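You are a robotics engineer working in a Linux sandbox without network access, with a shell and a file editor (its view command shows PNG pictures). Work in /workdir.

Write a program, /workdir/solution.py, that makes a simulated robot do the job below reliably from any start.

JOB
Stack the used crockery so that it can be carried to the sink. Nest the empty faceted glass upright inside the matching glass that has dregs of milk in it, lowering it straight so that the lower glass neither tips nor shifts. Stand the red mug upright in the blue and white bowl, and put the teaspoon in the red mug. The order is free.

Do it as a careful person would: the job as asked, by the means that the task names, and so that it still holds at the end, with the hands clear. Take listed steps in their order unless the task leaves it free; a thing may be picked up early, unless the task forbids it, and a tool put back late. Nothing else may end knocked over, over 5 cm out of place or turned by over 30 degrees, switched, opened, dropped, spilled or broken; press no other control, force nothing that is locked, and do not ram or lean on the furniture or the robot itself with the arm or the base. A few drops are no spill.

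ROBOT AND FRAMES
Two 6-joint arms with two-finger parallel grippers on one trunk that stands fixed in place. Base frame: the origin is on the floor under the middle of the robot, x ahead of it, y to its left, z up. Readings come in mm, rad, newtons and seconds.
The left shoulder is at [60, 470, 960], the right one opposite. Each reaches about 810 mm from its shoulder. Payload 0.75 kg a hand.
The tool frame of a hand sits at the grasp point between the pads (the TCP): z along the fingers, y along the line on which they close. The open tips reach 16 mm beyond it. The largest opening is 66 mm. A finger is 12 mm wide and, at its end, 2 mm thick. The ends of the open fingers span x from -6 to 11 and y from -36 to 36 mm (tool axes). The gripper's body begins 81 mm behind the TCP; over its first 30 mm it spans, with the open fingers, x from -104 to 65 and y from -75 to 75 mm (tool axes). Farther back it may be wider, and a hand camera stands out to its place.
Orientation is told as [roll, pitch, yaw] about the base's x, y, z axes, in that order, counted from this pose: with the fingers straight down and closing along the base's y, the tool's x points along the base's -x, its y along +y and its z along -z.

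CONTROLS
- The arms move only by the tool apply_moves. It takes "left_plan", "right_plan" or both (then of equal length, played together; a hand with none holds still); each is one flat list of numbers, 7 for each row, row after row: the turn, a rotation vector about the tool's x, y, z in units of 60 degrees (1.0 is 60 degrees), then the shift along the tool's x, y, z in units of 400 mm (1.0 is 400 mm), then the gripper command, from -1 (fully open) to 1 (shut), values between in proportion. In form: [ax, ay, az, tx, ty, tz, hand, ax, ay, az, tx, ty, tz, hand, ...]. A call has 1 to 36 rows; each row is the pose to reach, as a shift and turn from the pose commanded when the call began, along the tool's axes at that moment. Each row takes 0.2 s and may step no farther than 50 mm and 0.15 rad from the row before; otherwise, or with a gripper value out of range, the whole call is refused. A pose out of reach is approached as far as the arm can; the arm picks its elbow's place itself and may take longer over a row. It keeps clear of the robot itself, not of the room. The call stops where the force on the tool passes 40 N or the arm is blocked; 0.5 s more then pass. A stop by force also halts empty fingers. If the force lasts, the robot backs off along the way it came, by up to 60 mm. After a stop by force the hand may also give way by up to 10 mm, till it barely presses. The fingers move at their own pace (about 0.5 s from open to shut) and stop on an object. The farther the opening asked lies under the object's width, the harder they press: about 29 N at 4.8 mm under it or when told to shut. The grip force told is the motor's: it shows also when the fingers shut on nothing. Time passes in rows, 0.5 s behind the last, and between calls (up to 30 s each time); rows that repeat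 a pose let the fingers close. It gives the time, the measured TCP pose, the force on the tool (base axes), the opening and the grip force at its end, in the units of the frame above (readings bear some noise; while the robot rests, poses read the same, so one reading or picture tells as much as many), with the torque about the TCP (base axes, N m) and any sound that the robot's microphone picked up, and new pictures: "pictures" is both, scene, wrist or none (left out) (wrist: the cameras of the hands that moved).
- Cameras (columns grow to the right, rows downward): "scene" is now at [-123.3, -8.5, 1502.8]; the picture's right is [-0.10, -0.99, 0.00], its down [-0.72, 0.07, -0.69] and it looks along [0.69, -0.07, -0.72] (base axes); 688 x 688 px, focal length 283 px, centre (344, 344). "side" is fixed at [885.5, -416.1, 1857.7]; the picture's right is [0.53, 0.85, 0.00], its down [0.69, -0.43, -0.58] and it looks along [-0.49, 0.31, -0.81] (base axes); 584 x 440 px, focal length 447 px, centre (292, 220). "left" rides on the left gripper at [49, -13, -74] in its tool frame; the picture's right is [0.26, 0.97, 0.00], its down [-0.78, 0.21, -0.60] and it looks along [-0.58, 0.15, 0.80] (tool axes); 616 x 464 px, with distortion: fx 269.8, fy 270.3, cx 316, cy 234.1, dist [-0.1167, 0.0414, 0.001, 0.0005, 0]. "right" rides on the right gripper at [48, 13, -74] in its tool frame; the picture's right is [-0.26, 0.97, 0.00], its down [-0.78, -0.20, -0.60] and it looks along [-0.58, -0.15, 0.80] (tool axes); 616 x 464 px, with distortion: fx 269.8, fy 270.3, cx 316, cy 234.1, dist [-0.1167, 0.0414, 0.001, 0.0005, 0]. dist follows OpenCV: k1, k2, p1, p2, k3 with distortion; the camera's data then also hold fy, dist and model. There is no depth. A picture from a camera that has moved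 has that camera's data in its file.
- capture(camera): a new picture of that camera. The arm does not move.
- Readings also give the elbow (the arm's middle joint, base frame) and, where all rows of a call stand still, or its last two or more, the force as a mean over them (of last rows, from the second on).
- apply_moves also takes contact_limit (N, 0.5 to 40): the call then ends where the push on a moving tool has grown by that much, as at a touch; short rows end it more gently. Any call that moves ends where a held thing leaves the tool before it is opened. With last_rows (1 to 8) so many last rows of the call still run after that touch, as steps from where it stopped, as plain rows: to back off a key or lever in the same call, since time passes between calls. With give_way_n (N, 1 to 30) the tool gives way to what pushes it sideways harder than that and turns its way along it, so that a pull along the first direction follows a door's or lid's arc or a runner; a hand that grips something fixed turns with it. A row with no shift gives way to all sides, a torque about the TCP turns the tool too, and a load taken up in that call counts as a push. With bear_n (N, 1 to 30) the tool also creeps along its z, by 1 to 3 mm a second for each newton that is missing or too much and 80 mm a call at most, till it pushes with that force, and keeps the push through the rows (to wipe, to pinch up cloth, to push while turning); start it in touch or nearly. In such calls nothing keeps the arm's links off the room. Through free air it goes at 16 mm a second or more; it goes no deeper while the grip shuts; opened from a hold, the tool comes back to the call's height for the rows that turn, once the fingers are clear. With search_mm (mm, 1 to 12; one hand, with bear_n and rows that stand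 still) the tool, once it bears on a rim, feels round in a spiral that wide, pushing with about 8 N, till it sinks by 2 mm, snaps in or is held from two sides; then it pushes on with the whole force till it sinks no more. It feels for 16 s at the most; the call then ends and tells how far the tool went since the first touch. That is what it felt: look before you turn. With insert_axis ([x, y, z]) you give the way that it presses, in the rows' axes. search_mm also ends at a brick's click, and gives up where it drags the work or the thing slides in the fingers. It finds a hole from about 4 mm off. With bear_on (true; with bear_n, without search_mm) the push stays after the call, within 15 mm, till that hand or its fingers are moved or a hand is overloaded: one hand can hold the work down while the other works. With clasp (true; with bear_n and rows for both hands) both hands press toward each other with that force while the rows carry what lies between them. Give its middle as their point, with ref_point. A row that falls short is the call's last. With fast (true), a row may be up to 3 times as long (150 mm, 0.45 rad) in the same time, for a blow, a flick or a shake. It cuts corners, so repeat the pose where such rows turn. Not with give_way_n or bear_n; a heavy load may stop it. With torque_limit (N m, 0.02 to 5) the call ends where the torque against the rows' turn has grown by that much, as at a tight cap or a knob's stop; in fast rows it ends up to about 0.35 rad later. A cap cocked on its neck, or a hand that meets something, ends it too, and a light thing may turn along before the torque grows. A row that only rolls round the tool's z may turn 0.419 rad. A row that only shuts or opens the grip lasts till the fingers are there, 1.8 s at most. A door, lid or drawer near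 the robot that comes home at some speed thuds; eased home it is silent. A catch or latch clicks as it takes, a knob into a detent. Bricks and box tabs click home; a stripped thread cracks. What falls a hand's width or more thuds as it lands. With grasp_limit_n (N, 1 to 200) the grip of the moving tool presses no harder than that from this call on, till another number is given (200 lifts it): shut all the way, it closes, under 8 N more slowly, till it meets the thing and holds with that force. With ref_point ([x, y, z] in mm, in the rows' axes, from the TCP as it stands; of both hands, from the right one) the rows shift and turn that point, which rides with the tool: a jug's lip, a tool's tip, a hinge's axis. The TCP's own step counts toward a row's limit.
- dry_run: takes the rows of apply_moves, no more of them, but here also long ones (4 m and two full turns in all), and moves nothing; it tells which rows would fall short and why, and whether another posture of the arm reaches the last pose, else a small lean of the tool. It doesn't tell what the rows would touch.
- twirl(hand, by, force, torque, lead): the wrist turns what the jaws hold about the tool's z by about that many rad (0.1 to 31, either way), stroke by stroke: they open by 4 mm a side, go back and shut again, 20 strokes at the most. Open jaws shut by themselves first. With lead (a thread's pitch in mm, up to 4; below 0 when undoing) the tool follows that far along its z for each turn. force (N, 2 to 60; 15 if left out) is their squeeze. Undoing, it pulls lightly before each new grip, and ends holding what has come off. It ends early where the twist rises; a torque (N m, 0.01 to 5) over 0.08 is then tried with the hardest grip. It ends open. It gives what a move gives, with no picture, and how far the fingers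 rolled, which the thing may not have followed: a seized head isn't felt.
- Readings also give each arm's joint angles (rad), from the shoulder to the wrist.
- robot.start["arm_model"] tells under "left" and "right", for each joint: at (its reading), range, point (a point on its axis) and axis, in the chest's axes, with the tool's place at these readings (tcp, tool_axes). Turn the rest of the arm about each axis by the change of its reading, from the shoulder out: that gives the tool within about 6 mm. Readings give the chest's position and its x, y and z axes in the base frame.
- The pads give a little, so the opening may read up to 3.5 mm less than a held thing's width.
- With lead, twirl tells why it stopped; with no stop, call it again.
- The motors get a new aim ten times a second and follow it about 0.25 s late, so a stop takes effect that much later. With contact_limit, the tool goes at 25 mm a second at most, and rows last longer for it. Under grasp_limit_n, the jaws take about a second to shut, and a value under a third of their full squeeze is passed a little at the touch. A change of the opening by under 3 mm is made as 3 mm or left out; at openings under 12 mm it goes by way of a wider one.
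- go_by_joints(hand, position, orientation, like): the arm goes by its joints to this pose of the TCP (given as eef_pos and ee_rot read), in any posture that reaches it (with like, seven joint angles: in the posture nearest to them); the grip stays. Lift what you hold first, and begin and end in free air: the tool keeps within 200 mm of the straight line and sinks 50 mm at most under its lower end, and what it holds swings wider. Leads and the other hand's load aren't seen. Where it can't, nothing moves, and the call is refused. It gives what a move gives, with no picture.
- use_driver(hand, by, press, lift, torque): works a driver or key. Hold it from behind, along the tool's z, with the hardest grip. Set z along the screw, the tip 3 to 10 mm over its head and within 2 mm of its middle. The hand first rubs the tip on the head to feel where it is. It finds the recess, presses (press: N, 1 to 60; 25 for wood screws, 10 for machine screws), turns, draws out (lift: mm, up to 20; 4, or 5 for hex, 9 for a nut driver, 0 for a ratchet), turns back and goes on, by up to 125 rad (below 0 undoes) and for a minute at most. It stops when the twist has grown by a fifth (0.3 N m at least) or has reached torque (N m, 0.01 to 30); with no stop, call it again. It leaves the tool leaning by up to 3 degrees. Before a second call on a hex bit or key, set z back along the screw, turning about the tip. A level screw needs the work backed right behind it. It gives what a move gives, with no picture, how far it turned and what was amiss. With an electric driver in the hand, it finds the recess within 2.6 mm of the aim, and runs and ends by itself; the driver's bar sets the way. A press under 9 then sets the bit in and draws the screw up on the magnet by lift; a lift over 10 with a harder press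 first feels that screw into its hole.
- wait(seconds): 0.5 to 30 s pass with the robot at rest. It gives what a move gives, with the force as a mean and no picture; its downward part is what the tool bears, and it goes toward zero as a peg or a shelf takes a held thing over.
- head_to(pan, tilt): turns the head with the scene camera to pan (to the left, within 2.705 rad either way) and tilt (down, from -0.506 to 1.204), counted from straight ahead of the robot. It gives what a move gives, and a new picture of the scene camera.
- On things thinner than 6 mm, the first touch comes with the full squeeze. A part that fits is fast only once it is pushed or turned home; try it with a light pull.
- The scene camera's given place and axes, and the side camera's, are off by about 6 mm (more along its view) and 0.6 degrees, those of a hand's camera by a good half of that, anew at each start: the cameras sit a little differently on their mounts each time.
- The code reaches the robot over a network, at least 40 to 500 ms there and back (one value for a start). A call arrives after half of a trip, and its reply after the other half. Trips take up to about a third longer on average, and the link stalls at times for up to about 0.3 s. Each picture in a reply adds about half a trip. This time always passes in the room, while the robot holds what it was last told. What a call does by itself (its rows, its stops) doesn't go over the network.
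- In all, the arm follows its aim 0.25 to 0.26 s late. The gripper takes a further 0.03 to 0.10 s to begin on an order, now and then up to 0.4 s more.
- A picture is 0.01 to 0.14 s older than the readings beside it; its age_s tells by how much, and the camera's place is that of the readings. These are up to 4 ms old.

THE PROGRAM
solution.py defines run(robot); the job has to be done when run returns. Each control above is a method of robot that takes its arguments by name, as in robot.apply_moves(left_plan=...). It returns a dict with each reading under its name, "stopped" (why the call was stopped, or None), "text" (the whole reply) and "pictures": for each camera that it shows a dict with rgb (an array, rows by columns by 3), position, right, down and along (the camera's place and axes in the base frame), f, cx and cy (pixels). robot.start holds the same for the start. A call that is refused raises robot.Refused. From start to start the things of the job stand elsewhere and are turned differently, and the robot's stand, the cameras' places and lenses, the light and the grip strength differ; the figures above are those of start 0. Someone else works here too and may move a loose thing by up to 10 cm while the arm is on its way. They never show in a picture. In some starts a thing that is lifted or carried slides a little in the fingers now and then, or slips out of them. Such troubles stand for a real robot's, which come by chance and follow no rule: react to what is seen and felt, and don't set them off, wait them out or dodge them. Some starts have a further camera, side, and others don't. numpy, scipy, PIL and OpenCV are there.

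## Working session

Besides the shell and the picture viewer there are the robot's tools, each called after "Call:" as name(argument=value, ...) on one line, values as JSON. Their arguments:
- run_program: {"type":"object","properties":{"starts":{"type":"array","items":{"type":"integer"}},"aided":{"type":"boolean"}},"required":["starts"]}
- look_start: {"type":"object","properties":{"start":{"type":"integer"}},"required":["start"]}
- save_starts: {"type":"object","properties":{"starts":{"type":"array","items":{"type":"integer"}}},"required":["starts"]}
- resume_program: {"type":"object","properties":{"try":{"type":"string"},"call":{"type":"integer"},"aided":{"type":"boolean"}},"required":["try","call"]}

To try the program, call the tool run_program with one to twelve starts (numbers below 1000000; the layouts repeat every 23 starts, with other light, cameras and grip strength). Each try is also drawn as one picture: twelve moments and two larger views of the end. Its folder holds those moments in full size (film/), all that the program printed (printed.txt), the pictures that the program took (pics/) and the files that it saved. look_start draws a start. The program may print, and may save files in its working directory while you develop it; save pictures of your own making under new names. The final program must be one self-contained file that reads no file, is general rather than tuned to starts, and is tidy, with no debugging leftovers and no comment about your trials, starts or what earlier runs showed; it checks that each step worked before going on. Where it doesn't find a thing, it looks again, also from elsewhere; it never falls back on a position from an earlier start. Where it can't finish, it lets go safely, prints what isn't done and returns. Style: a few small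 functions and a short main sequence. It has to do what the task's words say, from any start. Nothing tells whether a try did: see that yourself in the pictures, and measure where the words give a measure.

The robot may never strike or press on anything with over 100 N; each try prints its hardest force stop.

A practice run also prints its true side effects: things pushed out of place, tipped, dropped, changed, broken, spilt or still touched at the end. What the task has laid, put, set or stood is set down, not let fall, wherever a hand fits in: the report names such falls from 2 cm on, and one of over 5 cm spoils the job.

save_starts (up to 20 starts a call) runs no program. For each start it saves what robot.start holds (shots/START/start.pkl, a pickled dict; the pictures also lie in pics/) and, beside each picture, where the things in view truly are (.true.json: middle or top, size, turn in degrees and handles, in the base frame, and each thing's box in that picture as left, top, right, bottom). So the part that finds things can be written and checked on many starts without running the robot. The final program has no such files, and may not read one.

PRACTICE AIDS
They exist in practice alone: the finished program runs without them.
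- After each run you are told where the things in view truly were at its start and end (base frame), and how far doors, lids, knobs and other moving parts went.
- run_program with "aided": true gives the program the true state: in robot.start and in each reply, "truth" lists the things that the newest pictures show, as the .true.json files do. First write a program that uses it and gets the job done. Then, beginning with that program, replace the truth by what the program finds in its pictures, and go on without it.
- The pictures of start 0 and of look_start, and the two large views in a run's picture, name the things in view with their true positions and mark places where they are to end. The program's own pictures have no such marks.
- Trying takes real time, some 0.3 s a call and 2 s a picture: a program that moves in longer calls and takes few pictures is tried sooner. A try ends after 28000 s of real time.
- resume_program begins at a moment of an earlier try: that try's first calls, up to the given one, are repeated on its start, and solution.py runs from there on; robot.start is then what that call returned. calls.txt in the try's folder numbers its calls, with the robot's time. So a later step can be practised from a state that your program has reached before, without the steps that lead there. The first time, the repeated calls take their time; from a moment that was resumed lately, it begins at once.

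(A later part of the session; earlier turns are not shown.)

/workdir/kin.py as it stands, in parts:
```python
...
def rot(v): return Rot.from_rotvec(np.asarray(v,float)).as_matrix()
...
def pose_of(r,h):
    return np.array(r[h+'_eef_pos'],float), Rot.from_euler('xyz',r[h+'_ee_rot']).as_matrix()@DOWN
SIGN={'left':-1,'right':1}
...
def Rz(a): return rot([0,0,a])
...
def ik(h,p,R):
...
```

```bash
cd /workdir; cat > lm.py <<'E'
import pickle,sys,cv2,numpy as np
L=pickle.load(open(sys.argv[1]+'/log.pkl','rb'))
idx=[int(a) for a in sys.argv[2:]] or range(len(L))
ims=[]
for i in idx:
    r=L[i][-1]
    for c,p in r['pictures'].items():
        im=cv2.resize(p['rgb'][:,:,::-1],(616,464)); cv2.putText(im,f'{i} {c}',(10,30),0,1,(0,255,255),2); ims.append(im)
n=3
while len(ims)%n: ims.append(ims[0]*0)
cv2.imwrite('v/a.png',np.vstack([np.hstack(ims[i:i+n]) for i in range(0,len(ims),n)]))
E
python3 lm.py runs/003_start2 0 1 2 3 5 6 7 8 9 10 11 12; python3 -c "
import pickle
L=pickle.load(open('runs/003_start2/log.pkl','rb'))
print(L[1][-1]['truth']); print({k:v for k,v in L[1][-1]['pictures']['right'].items() if k!='rgb'})"; ls runs/003_start2/pics | tail -12
```

```text
[{'name': 'faceted glass', 'centre': [485.0, -198.0, 965.0], 'size': [84.0, 82.0, 90.0], 'yaw': -20.0, 'tilt': 0, 'foot_top_z': [920.0, 1010.0]}, {'name': 'faceted glass', 'centre': [435.0, -442.0, 965.0], 'size': [84.0, 82.0, 90.0], 'yaw': 76.0, 'tilt': 0, 'foot_top_z': [920.0, 1010.0]}, {'name': 'mug', 'centre': [422.0, 134.0, 967.0], 'size': [116.0, 78.0, 95.0], 'yaw': 160.0, 'tilt': 0, 'foot_top_z': [920.0, 1015.0], 'handles': [[372.0, 153.0, 975.0]]}, {'name': 'cereal bowl', 'centre': [436.0, 358.0, 954.0], 'size': [150.0, 148.0, 68.0], 'yaw': -169.0, 'tilt': 0, 'foot_top_z': [920.0, 988.0]}, {'name': 'teaspoon',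 'centre': [409.0, -57.0, 927.0], 'size': [140.0, 29.0, 14.0], 'yaw': -55.0, 'tilt': 0, 'foot_top_z': [920.0, 934.0], 'handles': [[398.0, -41.0, 927.0]]}, {'name': 'cross-head screwdriver', 'centre': [650.0, -170.0, 934.0], 'size': [200.0, 28.0, 32.0], 'yaw': 86.0, 'tilt': 30, 'foot_top_z': [913.0, 955.0], 'handles': [[647.0, -219.0, 934.0]]}, {'name': 'pliers', 'centre': [721.0, -152.0, 928.0], 'size': [173.0, 40.0, 16.0], 'yaw': -81.0, 'tilt': 1, 'foot_top_z': [918.0, 937.0], 'handles': [[722.0, -111.0, 927.0]]}, {'name': 'blanking cap', 'centre': [720.0, -380.0, 944.0], 'size': [25.0, 25.0, 16.0], 'yaw': -90.0, 'tilt': 0, 'foot_top_z': [936.0, 952.0]}, {'name': 'gas union', 'centre': [720.0, -380.0, 935.0], 'size': [34.0, 29.0, 30.0], 'yaw': -90.0, 'tilt': 0, 'foot_top_z': [920.0, 950.0]}, {'name': 'hob screw', 'centre': [690.0, -510.0, 928.0], 'size': [10.0, 8.0, 16.0], 'yaw': -90.0, 'tilt': 0, 'foot_top_z': [920.0, 936.0]}, {'name': 'detail brush', 'centre': [790.0, -335.0, 928.0], 'size': [190.0, 15.0, 17.0], 'yaw': -114.0, 'tilt': 0, 'foot_top_z': [920.0, 937.0], 'handles': [[805.0, -300.0, 924.0]]}, {'name': 'black probe', 'centre': [645.0, 428.0, 926.0], 'size': [115.0, 12.0, 12.0], 'yaw': -90.0, 'tilt': 0, 'foot_top_z': [920.0, 932.0], 'handles': [[645.0, 440.0, 926.0]]}, {'name': 'spanner', 'centre': [675.0, 60.0, 924.0], 'size': [174.0, 30.0, 9.0], 'yaw': -107.0, 'tilt': 1, 'foot_top_z': [918.0, 929.0], 'handles': [[674.0, 60.0, 924.0]]}, {'name': 'wire brush', 'centre': [798.0, -80.0, 940.0], 'size': [266.0, 30.0, 40.0], 'yaw': -79.0, 'tilt': 0, 'foot_top_z': [920.0, 960.0], 'handles': [[784.0, -5.0, 953.0]]}, {'name': 'red probe', 'centre': [670.0, 428.0, 926.0], 'size': [115.0, 12.0, 12.0], 'yaw': -90.0, 'tilt': 0, 'foot_top_z': [920.0, 932.0], 'handles':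 [[670.0, 440.0, 926.0]]}, {'name': 'tool drawer', 'centre': [615.0, -531.0, 774.0], 'handles': [[374.0, -530.0, 816.0]], 'moves': 'slides', 'axis': [-1.0, 0.0, 0.0], 'now': 0.0, 'shut_open': [0.0, 420.0]}]
{'position': array([ 359.1, -263.6, 1122.9]), 'right': array([-0.3007,  0.9538, -0.0046]), 'down': array([0.7664, 0.2445, 0.5941]), 'along': array([ 0.5678,  0.1752, -0.8044]), 'f': 269.8, 'cx': 316.0, 'cy': 234.1, 'fy': 270.3, 'dist': array([-0.1167,  0.0414,  0.001 ,  0.0005,  0.    ]), 'model': 'radial', 'age_s': 0.035}
010_right.json
010_right.png
012_right.json
012_right.png
013_right.json
013_right.png
014_right.json
014_right.png
016_right.json
016_right.png
017_right.json
017_right.png
```

View /workdir/v/a.png

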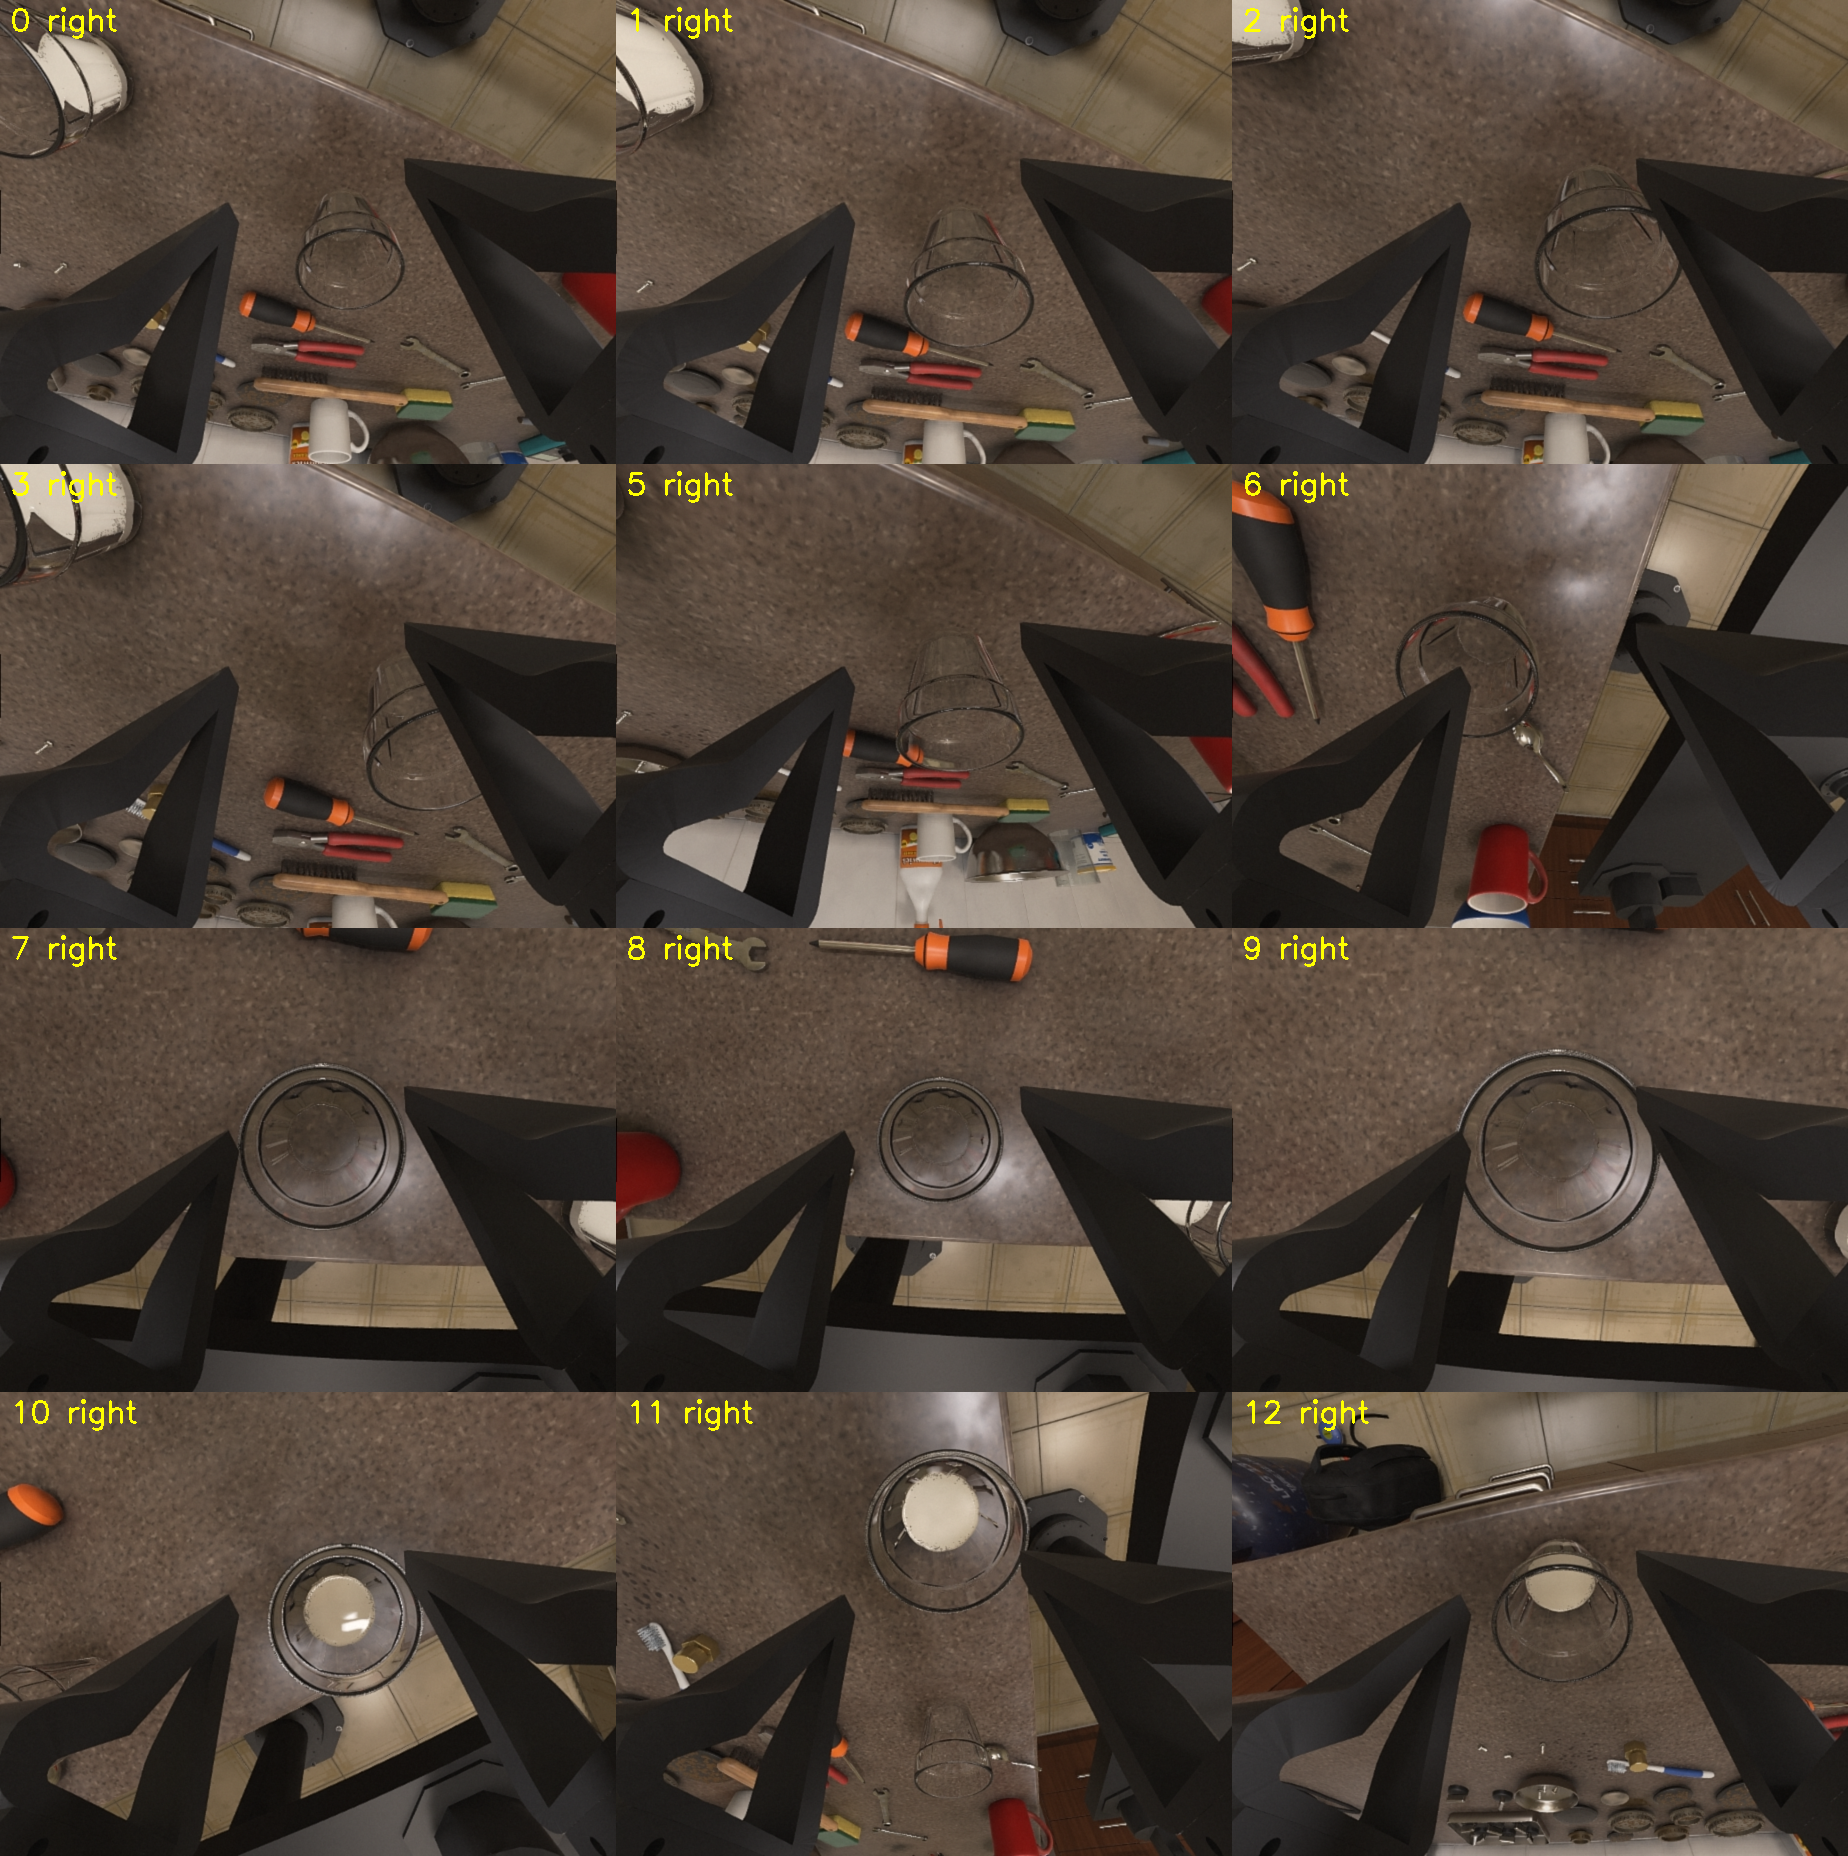

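```bash
cd /workdir; cat > vis.py <<'E'
import numpy as np,cv2
from kin import *
class Cam:
    def __init__(s,pic):
        s.rgb=pic['rgb']; s.p=np.array(pic['position'],float)
        M=np.array([pic['right'],pic['down'],pic['along']],float).T
        u,_,v=np.linalg.svd(M); s.R=u@v
        s.f=np.array([pic['f'],pic.get('fy',pic['f'])]); s.c=np.array([pic['cx'],pic['cy']])-0.5
        s.dist=np.array(pic.get('dist',np.zeros(5)),float)
        s.gray=s.rgb.astype(np.float32).mean(2)
    def px(s,P):
        Q=(P-s.p)@s.R
        z=np.maximum(Q[...,2],1.)
        x,y=Q[...,0]/z,Q[...,1]/z
        k1,k2,p1,p2,k3=s.dist
        r2=np.minimum(x*x+y*y,4);g=1+r2*(k1+r2*(k2+r2*k3))
        return np.stack([x*g+2*p1*x*y+p2*(r2+2*x*x),y*g+p1*(r2+2*y*y)+2*p2*x*y],-1)*s.f+s.c
    def rays(s,uv):
        K=np.array([[s.f[0],0,s.c[0]],[0,s.f[1],s.c[1]],[0,0,1]])
        n=cv2.undistortPointsIter(np.asarray(uv,float).reshape(-1,1,2),K,s.dist,None,None,(3,20,1e-6)).reshape(-1,2)
        return np.c_[n,np.ones(len(n))]@s.R.T
    def hit(s,uv,z):
        d=s.rays(uv); return s.p+d*((z-s.p[2])/d[:,2])[:,None]
    def sample(s,img,P,border=0):
        uv=s.px(P).astype(np.float32)
        return cv2.remap(img,uv[...,0],uv[...,1],cv2.INTER_LINEAR,borderValue=border)
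def grid(x0,x1,y0,y1,z,res):
    X,Y=np.meshgrid(np.arange(x1,x0,-res),np.arange(y1,y0,-res),indexing='ij')
    return np.stack([X,Y,np.full_like(X,z)],-1).astype(float)
E
cat > t1.py <<'E'
import pickle
from vis import *
L=pickle.load(open('runs/003_start2/log.pkl','rb'))
ims=[]
for i in [0,2,6,7,9,8]:
    c=Cam(L[i][-1]['pictures']['right'])
    o=c.sample(c.rgb,grid(335,635,-348,-48,920,0.5))
    ims.append(o[:,:,::-1])
cv2.imwrite('v/a.png',np.vstack([np.hstack(ims[:3]),np.hstack(ims[3:])]))
ims=[]
for i,cc in [(9,(325,220)),(10,(345,228)),(2,(378,250)),(11,(330,140))]:
    im=L[i][-1]['pictures']['right']['rgb'][:,:,::-1]
    ims.append(cv2.resize(cv2.getRectSubPix(np.ascontiguousarray(im),(230,230),cc),None,fx=3.5,fy=3.5,interpolation=cv2.INTER_CUBIC))
cv2.imwrite('v/b.png',np.clip(np.vstack([np.hstack(ims[:2]),np.hstack(ims[2:])])*1.5,0,255))
E
python3 t1.py
```

```text
[ WARN:0@0.526] global loadsave.cpp:1063 imwrite_ Unsupported depth image for selected encoder is fallbacked to CV_8U.
```

View /workdir/v/a.png

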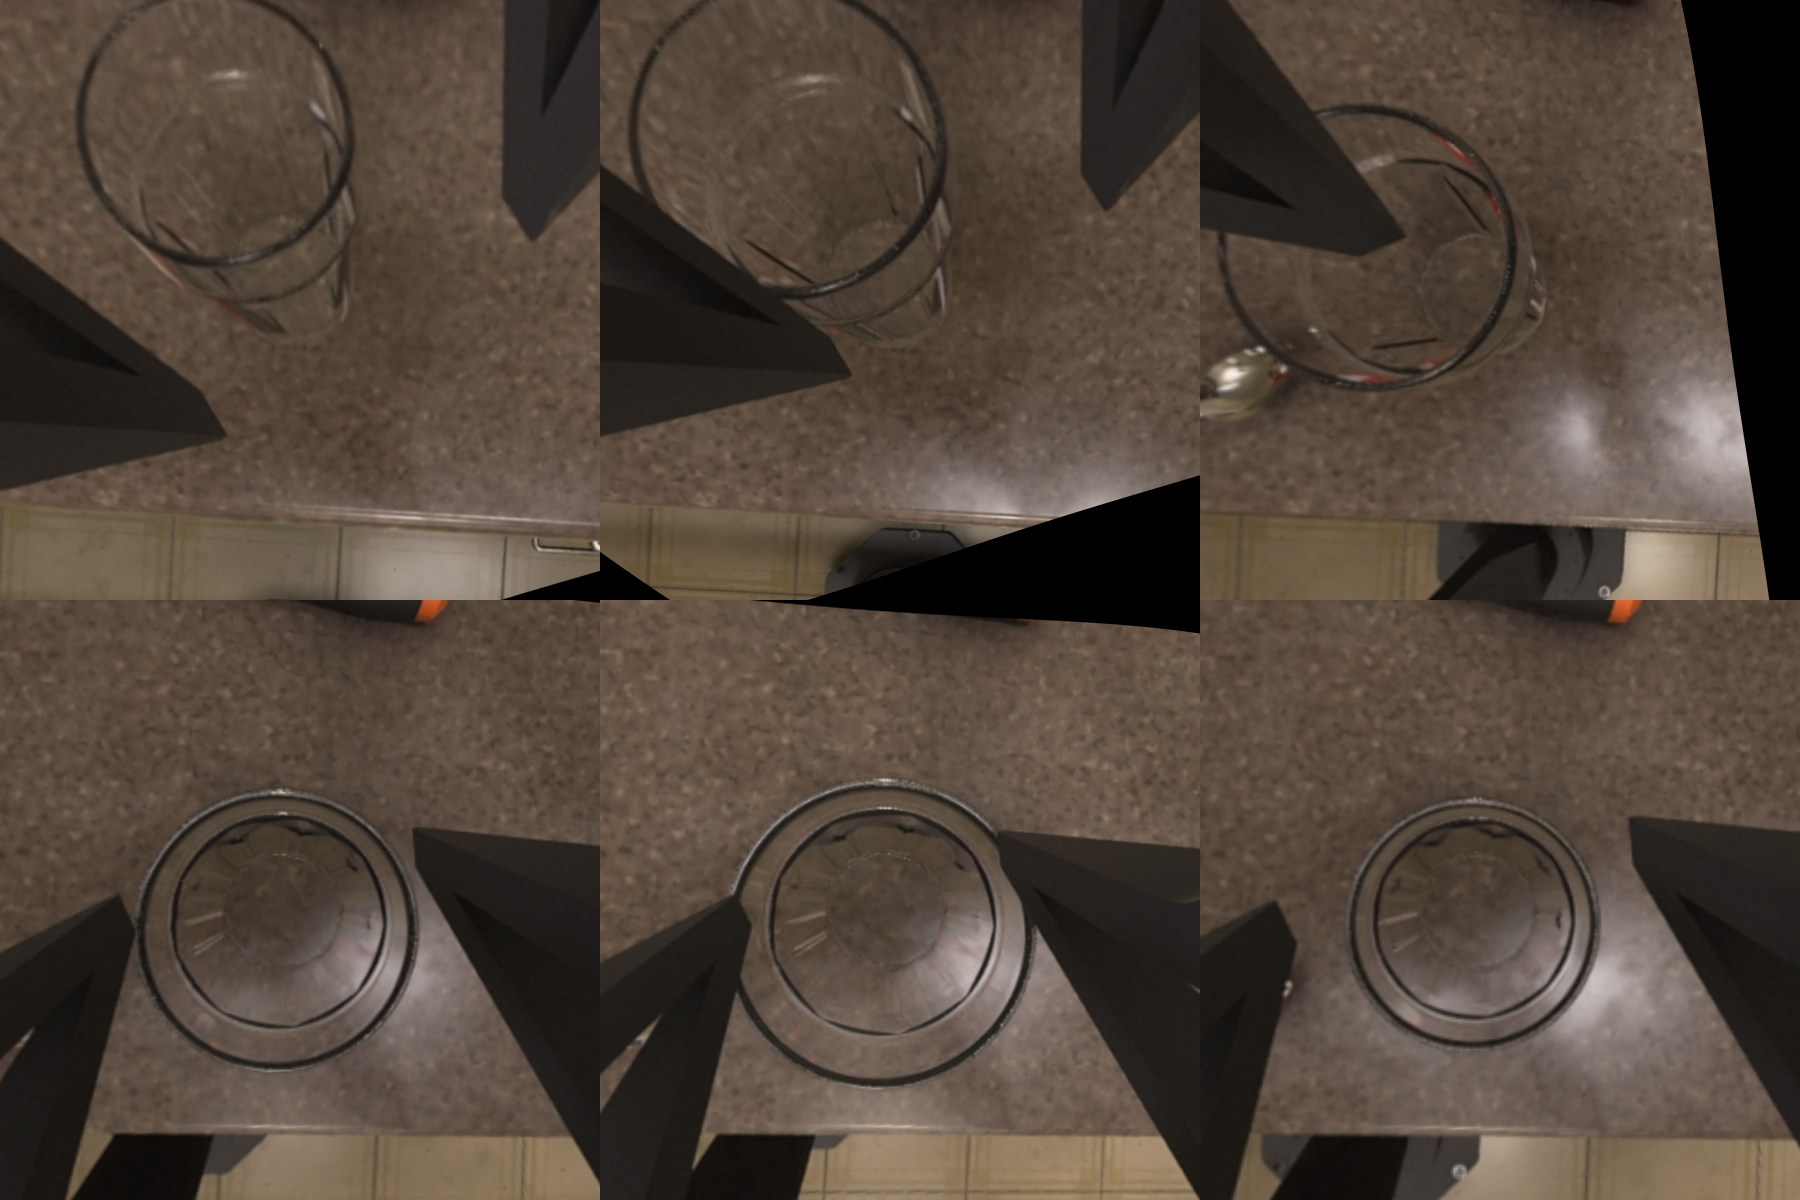

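View /workdir/v/b.png

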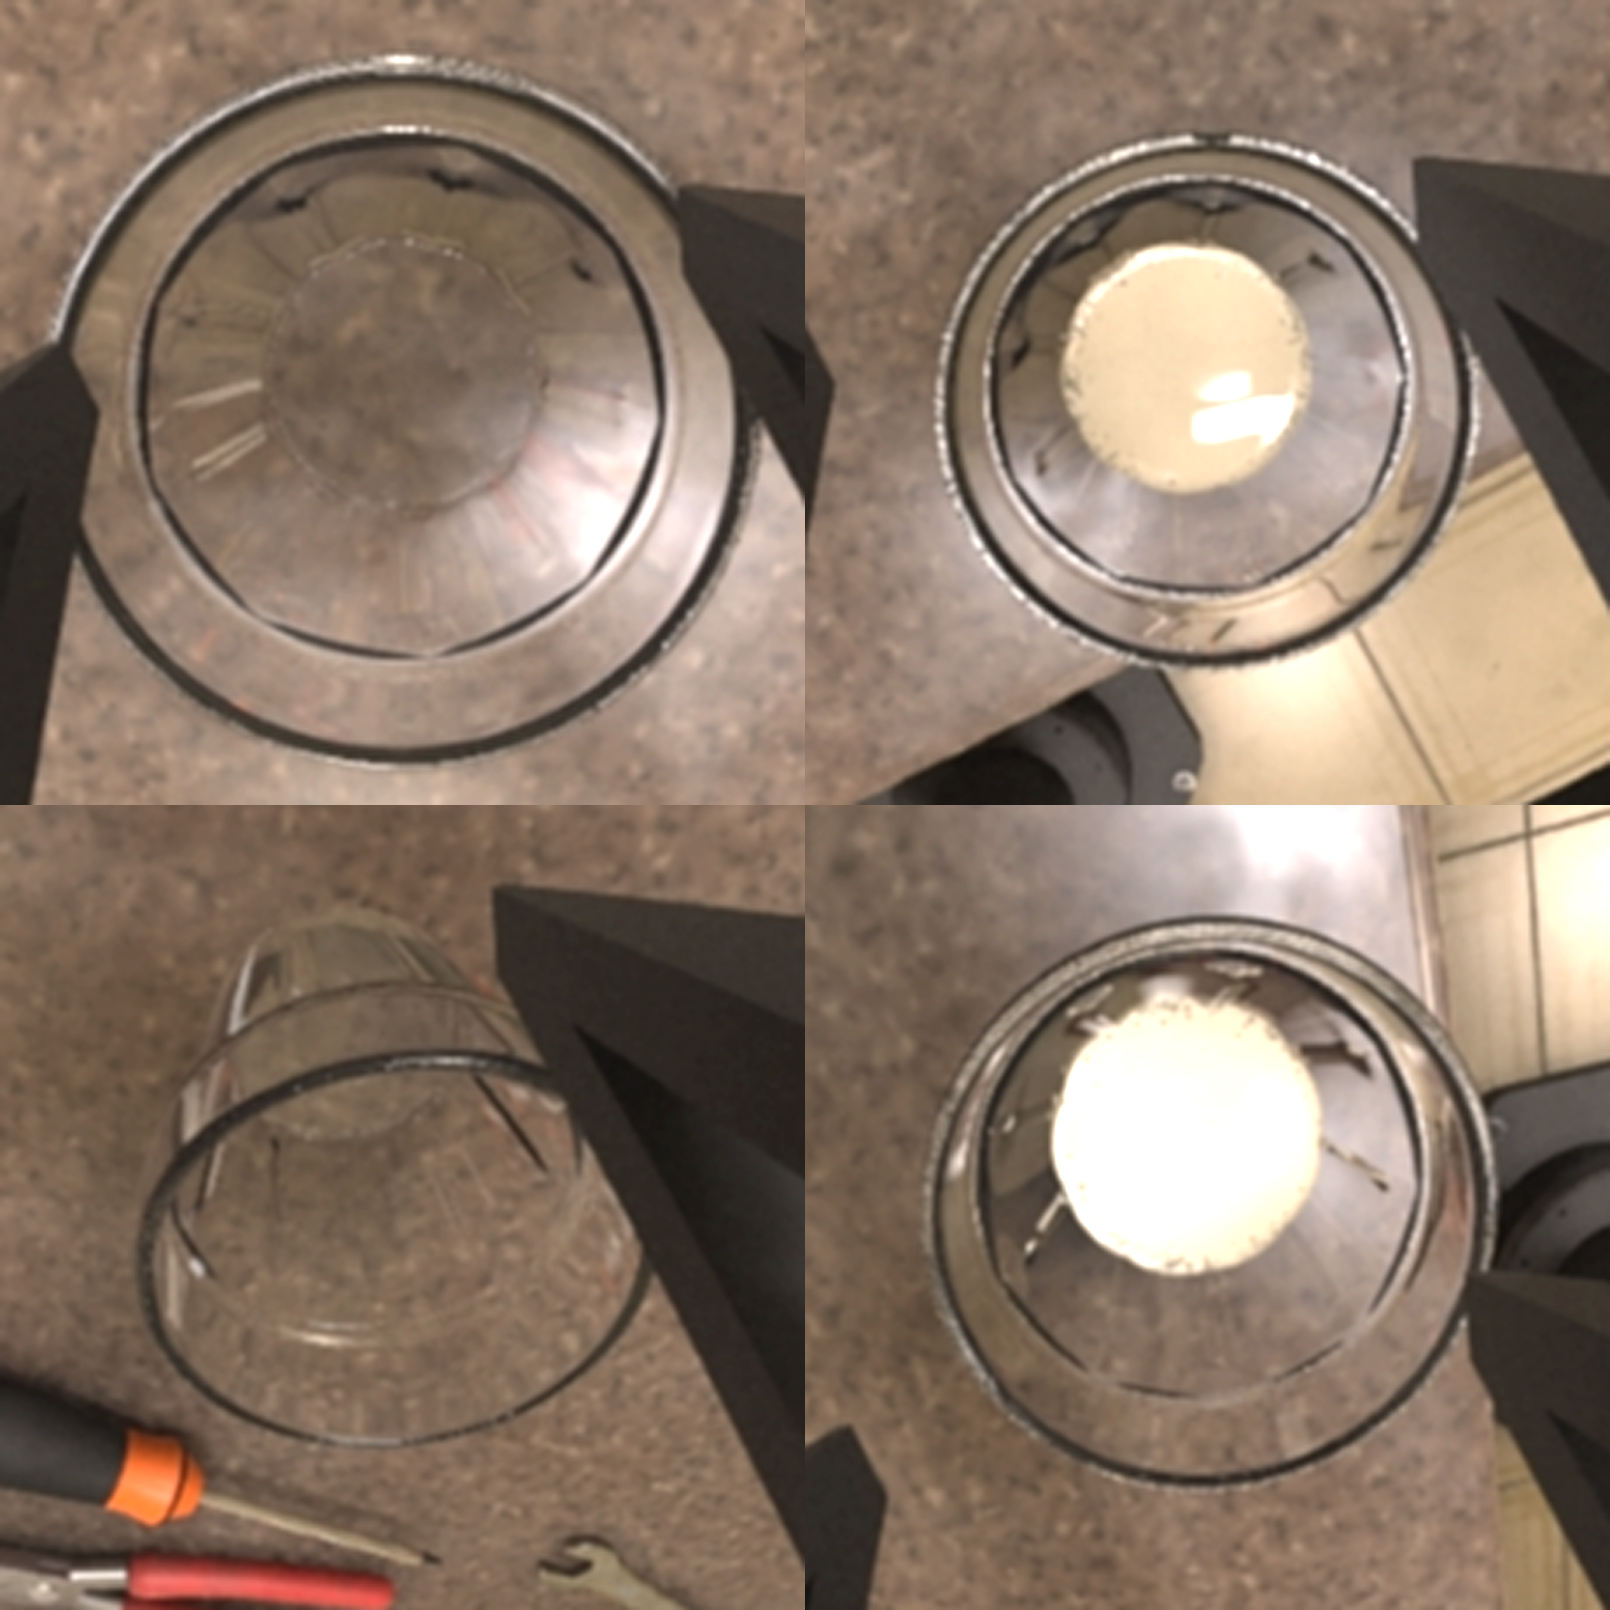

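```bash
cd /workdir; cat > ba.py <<'E'
import pickle,sys,copy,time
from vis import *
from scipy.optimize import least_squares
TZ=920.
def feats(c,res=0.7,half=230):
    ctr=c.p[:2]+np.clip(c.R[:2,2]/max(-c.R[2,2],.3)*(c.p[2]-TZ),-80,80)*0.6
    G=grid(ctr[0]-half,ctr[0]+half,ctr[1]-half,ctr[1]+half,TZ,res)
    o=c.sample(c.rgb,G).astype(np.float32)
    g=np.log(o.mean(2)+8)
    hp=cv2.GaussianBlur(g,(0,0),0.8)-cv2.GaussianBlur(g,(0,0),5)
    b=cv2.GaussianBlur(o,(0,0),2)
    ok=((b[...,0]-b[...,2])>0.08*b.mean(2))&(o.mean(2)>25)
    ok=cv2.erode(ok.astype(np.uint8),np.ones((9,9)))
    im=np.clip(128+hp*700,0,255).astype(np.uint8)
    sift=cv2.SIFT_create(4000,contrastThreshold=0.02)
    kp=sift.detect(im,ok)
    kp=list({(round(k.pt[0],1),round(k.pt[1],1)):k for k in kp}.values())
    for k in kp:k.angle=0;k.size*=1.5
    kp,d=sift.compute(im,kp)
    pt=np.array([k.pt for k in kp])-0.25
    P=np.c_[G[0,0,0]-pt[:,1]*res,G[0,0,1]-pt[:,0]*res,np.full(len(pt),TZ)]
    return P,d
def match(a,b):
    m=cv2.BFMatcher().knnMatch(a[1],b[1],k=2)
    m=np.array([(x.queryIdx,x.trainIdx) for x,y in m if x.distance<0.85*y.distance])
    if len(m)<12: return None
    A,B=a[0][m[:,0]],b[0][m[:,1]]
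    k=np.linalg.norm(A-B,axis=1)<70
    A,B=A[k],B[k]
    if len(A)<12: return None
    H,inl=cv2.findHomography(A[:,:2],B[:,:2],cv2.USAC_MAGSAC,1.2)
    if H is None: return None
    k=inl.ravel()>0
    if k.sum()<25: return None
    return A[k],B[k]
def bundle(cams,tcps,verbose=True):
    F=[feats(c) for c in cams];M=[]
    for i in range(len(cams)):
        for j in range(i):
            if np.linalg.norm(cams[i].p-cams[j].p)>350: continue
            m=match(F[i],F[j])
            if m is not None:
                s=np.random.permutation(len(m[0]))[:80]
                M.append((i,j,m[0][s]-cams[i].p,m[1][s]-cams[j].p,len(m[0])))
    if verbose: print([(m[0],m[1],m[4]) for m in M])
    def hit(i,x,d):
        D=rot(x[i,:3]/57.3); p=tcps[i]+x[i,3:]+D@(cams[i].p-tcps[i]); d=d@D.T
        return (p+d*((TZ-p[2])/d[:,2])[:,None])[:,:2],p[2]-TZ,np.linalg.norm(d,axis=1)/-d[:,2]
    def res(x):
        x=x.reshape(-1,6);r=[]
        for i,j,a,b,_ in M:
            A,h1,o1=hit(i,x,a);B,h2,o2=hit(j,x,b)
            r.append(((A-B)/(0.5*(h1*o1+h2*o2)/2/270)[:,None]).ravel())
        r.append((x/[10,10,10,20,20,20]).ravel())
        r.append((np.diff(x[:,3:],axis=0)/5).ravel())
        return np.concatenate(r)
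    s=least_squares(res,np.zeros(6*len(cams)),loss='soft_l1',x_scale='jac',max_nfev=30)
    if verbose: print('rms',np.sqrt(np.mean(s.fun**2)))
    return s.x.reshape(-1,6)
if __name__=='__main__':
    L=pickle.load(open(sys.argv[1]+'/log.pkl','rb'))
    for h in SIGN:
        LL=[(k,l) for k,l in enumerate(L) if h in l[-1]['pictures']]
        if not LL: continue
        cams=[Cam(l[-1]['pictures'][h]) for k,l in LL];P=[pose_of(l[-1],h) for k,l in LL]
        x=bundle(cams,[p for p,R in P],len(LL)<16)
        np.set_printoptions(suppress=True,precision=2,linewidth=200)
        for (k,l),xi,(p,R) in zip(LL,x,P):
            q=np.array(l[-1][h+'_joint angles']);A=Rz(SIGN[h]*q[0])
            print(h[0],k,'rot',xi[:3],'tool',R.T@xi[:3],'arm',A.T@xi[:3],'pos',xi[3:].round(1),'q',q[[0,1,3,4,5,6]])
E
time python3 ba.py runs/003_start2
```

```text
[(1, 0, 1269), (2, 0, 1026), (2, 1, 980), (3, 0, 924), (3, 1, 884), (3, 2, 961), (4, 0, 1203), (4, 1, 1446), (4, 2, 904), (4, 3, 830), (5, 0, 951), (5, 1, 892), (5, 2, 1110), (5, 3, 871), (5, 4, 859), (6, 0, 379), (6, 1, 306), (6, 2, 475), (6, 3, 481), (6, 4, 275), (6, 5, 418), (7, 0, 236), (7, 1, 208), (7, 2, 285), (7, 3, 310), (7, 4, 192), (7, 5, 241), (7, 6, 330), (8, 0, 247), (8, 1, 214), (8, 2, 326), (8, 3, 295), (8, 4, 209), (8, 5, 245), (8, 6, 341), (8, 7, 1158), (9, 0, 207), (9, 1, 179), (9, 2, 209), (9, 3, 242), (9, 4, 165), (9, 5, 173), (9, 6, 283), (9, 7, 1128), (9, 8, 943), (10, 0, 372), (10, 1, 361), (10, 2, 452), (10, 3, 559), (10, 4, 328), (10, 5, 398), (10, 6, 167), (10, 7, 402), (10, 8, 445), (10, 9, 303), (11, 0, 579), (11, 1, 554), (11, 2, 616), (11, 3, 715), (11, 4, 507), (11, 5, 539), (11, 6, 208), (11, 7, 146), (11, 8, 207), (11, 9, 114), (11, 10, 615), (12, 0, 263), (12, 1, 266), (12, 2, 192), (12, 3, 186), (12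, 4, 254), (12, 5, 233), (12, 6, 26), (12, 7, 101), (12, 8, 92), (12, 9, 90), (12, 10, 316), (12, 11, 268)]
rms 0.5263582909949645
r 0 rot [-1.61  0.89  3.12] tool [ 0.92  1.6  -3.12] arm [-0.88  1.62  3.12] pos [ 0.3 -1.  -2. ] q [ 0.57  0.18  1.25 -0.    1.73  0.  ]
r 1 rot [-1.64  0.85  3.3 ] tool [ 0.94  1.58 -3.3 ] arm [-0.92  1.6   3.3 ] pos [ 0.1 -1.3 -1.9] q [ 0.57  0.18  1.38 -0.    1.59  0.  ]
r 2 rot [-1.6   0.92  3.23] tool [ 0.87  1.63 -3.23] arm [-0.92  1.6   3.23] pos [ 0.1 -0.8 -2. ] q [ 0.53  0.3   1.21 -0.    1.64 -0.04]
r 3 rot [-1.48  1.08  3.31] tool [ 0.77  1.71 -3.28] arm [-0.87  1.62  3.31] pos [-0.4 -1.1 -1.7] q [ 0.45  0.26  1.3  -0.    1.61 -0.12]
r 4 rot [-1.59  0.9   3.32] tool [ 0.95  1.61 -3.3 ] arm [-0.84  1.62  3.32] pos [ 0.2 -1.  -2.2] q [ 0.57  0.2   1.38 -0.    1.59  0.  ]
r 5 rot [-2.4   0.38  3.5 ] tool [ 0.81  1.59 -3.87] arm [-1.81  1.62  3.5 ] pos [ 0.3 -0.8 -3.4] q [ 0.57  0.    1.66 -0.01  1.21  0.01]
r 6 rot [-2.56  0.66  3.12] tool [-1.58  2.11 -3.13] arm [-1.85  1.89  3.12] pos [ 0.8  0.2 -1.9] q [ 0.55  0.33  1.1  -0.01  1.72 -1.42]
r 7 rot [-3.91 -0.84  2.58] tool [-2.38  0.02 -4.12] arm [-3.62  1.69  2.58] pos [ 0.9  1.2 -2.4] q [ 0.65  0.22  1.37 -0.23  1.13 -2.66]
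r 8 rot [-3.88 -0.84  2.36] tool [-2.42 -0.02 -3.93] arm [-3.59  1.68  2.36] pos [ 1.   1.4 -2.6] q [ 0.65  0.22  1.23 -0.21  1.26 -2.7 ]
r 9 rot [-3.9  -0.88  2.68] tool [-2.31  0.01 -4.22] arm [-3.64  1.65  2.68] pos [ 0.7  1.2 -2.8] q [ 0.65  0.22  1.46 -0.23  1.03 -2.65]
r 10 rot [-3.8   1.01  2.59] tool [-2.26  0.33 -4.12] arm [-3.49  1.8   2.59] pos [-0.2  1.3 -1.4] q [ 0.22 -0.17  1.82 -0.29  1.09 -2.51]
r 11 rot [-1.94  1.64  3.26] tool [-1.5   2.04 -3.27] arm [-1.79  1.8   3.26] pos [-1.4  0.7 -0.9] q [ 0.09  0.09  1.43 -0.    1.63 -1.42]
r 12 rot [-0.88  1.36  3.32] tool [ 0.94  1.35 -3.31] arm [-0.75  1.43  3.32] pos [-2.3 -0.1 -1.4] q [ 0.1  -0.08  1.65  0.    1.59  0.09]
real	0m16.753s
user	0m26.697s
sys	0m0.301s
```

```bash
cd /workdir; cat > t2.py <<'E'
import pickle
from vis import *
np.set_printoptions(suppress=True,precision=1,linewidth=200)
L=pickle.load(open('runs/003_start2/log.pkl','rb'))
qp=None
for h,cp,cR,r in L:
    q=np.array(r[h+'_joint angles']);qc=ik(h,cp,cR)
    I=[0,1,3,4,5,6]
    print('dq',((q-(qp if qp is not None else q))*1000)[I],'err',((q-qc)*1000)[I]);qp=q
ims=[]
for s in range(12):
    d=pickle.load(open(f'shots/{s}/start.pkl','rb'))
    for h in ['right']:
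        c=Cam(d['pictures'][h]);p,R=pose_of(d,h)
        print(s,c.rgb.shape,c.f,c.c,c.dist[:2],R.T@(c.p-p),(R.T@c.R)[:,2]*100)
        im=c.rgb[120:280,190:450,::-1].copy()
        im=cv2.resize(im,None,fx=2,fy=2)
        for P in [(11,33,16),(-6,33,16),(11,-33,16),(-6,-33,16),(0,33,0),(0,-33,0)]:
            u=(c.px(p+R@P)-[190,120])*2+.5
            cv2.circle(im,tuple(u.astype(int)),2,(0,255,0),-1)
        ims.append(im)
cv2.imwrite('v/a.png',np.vstack([np.hstack(ims[i:i+3]) for i in range(0,12,3)]))
E
python3 t2.py
```

```text
dq [0. 0. 0. 0. 0. 0.] err [-4.8 -5.8 15.2 -3.   1.1  0.5]
dq [   2.    2.  127.    0. -134.    0.] err [-2.8  8.5 -8.8 -3.   5.6  0.5]
dq [ -40.  120. -167.    0.   47.  -43.] err [ 5.9  3.1  3.3 -3.  -0.9  6.3]
dq [-80. -40.  91.   0. -25. -80.] err [ 7.4 32.6 -6.8 -3.   5.6  7.7]
dq [123. -58.  76.   0. -21. 123.] err [ 0.2 30.5 -8.8 -3.   6.6  0.5]
dq [   2. -202.  281.   -4. -380.    4.] err [  1.8  27.1 -10.   -6.1  10.3   3.9]
dq [  -28.   326.  -560.    -2.   510. -1431.] err [ 3.7 -0.   2.  -9.   1.5  3. ]
dq [  103.  -103.   274.  -220.  -594. -1236.] err [  2.3  33.2  -3.5 -11.1   4.2  13.8]
dq [   0.   -3. -145.   16.  131.  -40.] err [ 2.3 19.   0.9 -6.7  0.   5.1]
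dq [   0.    3.  231.  -19. -225.   51.] err [  2.3  28.9 -11.6  -2.3   6.2  -0. ]
dq [-431. -391.  363.  -58.   56.  141.] err [ 3.7 22.1 -9.8 -0.   4.9 -3.6]
dq [-132.  257. -393.  287.  537. 1087.] err [ 3.1 -1.3  1.1 -3.   1.6 -3.9]
dq [  10. -173.  227.    3.  -35. 1514.] err [ -2.1  26.3 -10.5   0.    4.7  -5.1]
0 (464, 616, 3) [269.8 270.3] [315.5 233.6] [-0.1  0. ] [ 48.2  13.  -73.6] [-57.7 -15.2  80.3]
1 (464, 616, 3) [269.8 270.3] [315.5 233.6] [-0.1  0. ] [ 48.7  13.  -73.4] [-57.7 -15.3  80.2]
2 (464, 616, 3) [269.8 270.3] [315.5 233.6] [-0.1  0. ] [ 48.4  12.6 -73.6] [-57.7 -15.2  80.2]
3 (464, 616, 3) [269.8 270.3] [315.5 233.6] [-0.1  0. ] [ 48.7  12.8 -73.7] [-57.7 -15.4  80.2]
4 (464, 616, 3) [269.8 270.3] [315.5 233.6] [-0.1  0. ] [ 48.5  12.8 -73.7] [-57.6 -15.3  80.3]
5 (464, 616, 3) [269.8 270.3] [315.5 233.6] [-0.1  0. ] [ 48.7  13.1 -73.7] [-57.7 -15.3  80.2]
6 (464, 616, 3) [269.8 270.3] [315.5 233.6] [-0.1  0. ] [ 48.4  13.2 -73.4] [-57.6 -15.3  80.3]
7 (464, 616, 3) [269.8 270.3] [315.5 233.6] [-0.1  0. ] [ 48.7  12.8 -73.5] [-57.7 -15.3  80.2]
8 (464, 616, 3) [269.8 270.3] [315.5 233.6] [-0.1  0. ] [ 48.8  12.6 -73.6] [-57.7 -15.2  80.3]
9 (464, 616, 3) [269.8 270.3] [315.5 233.6] [-0.1  0. ] [ 48.4  13.  -73.5] [-57.6 -15.1  80.3]
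10 (464, 616, 3) [269.8 270.3] [315.5 233.6] [-0.1  0. ] [ 48.7  12.7 -73.6] [-57.7 -15.3  80.2]
11 (464, 616, 3) [269.8 270.3] [315.5 233.6] [-0.1  0. ] [ 48.4  12.9 -73.9] [-57.7 -15.   80.3]
```

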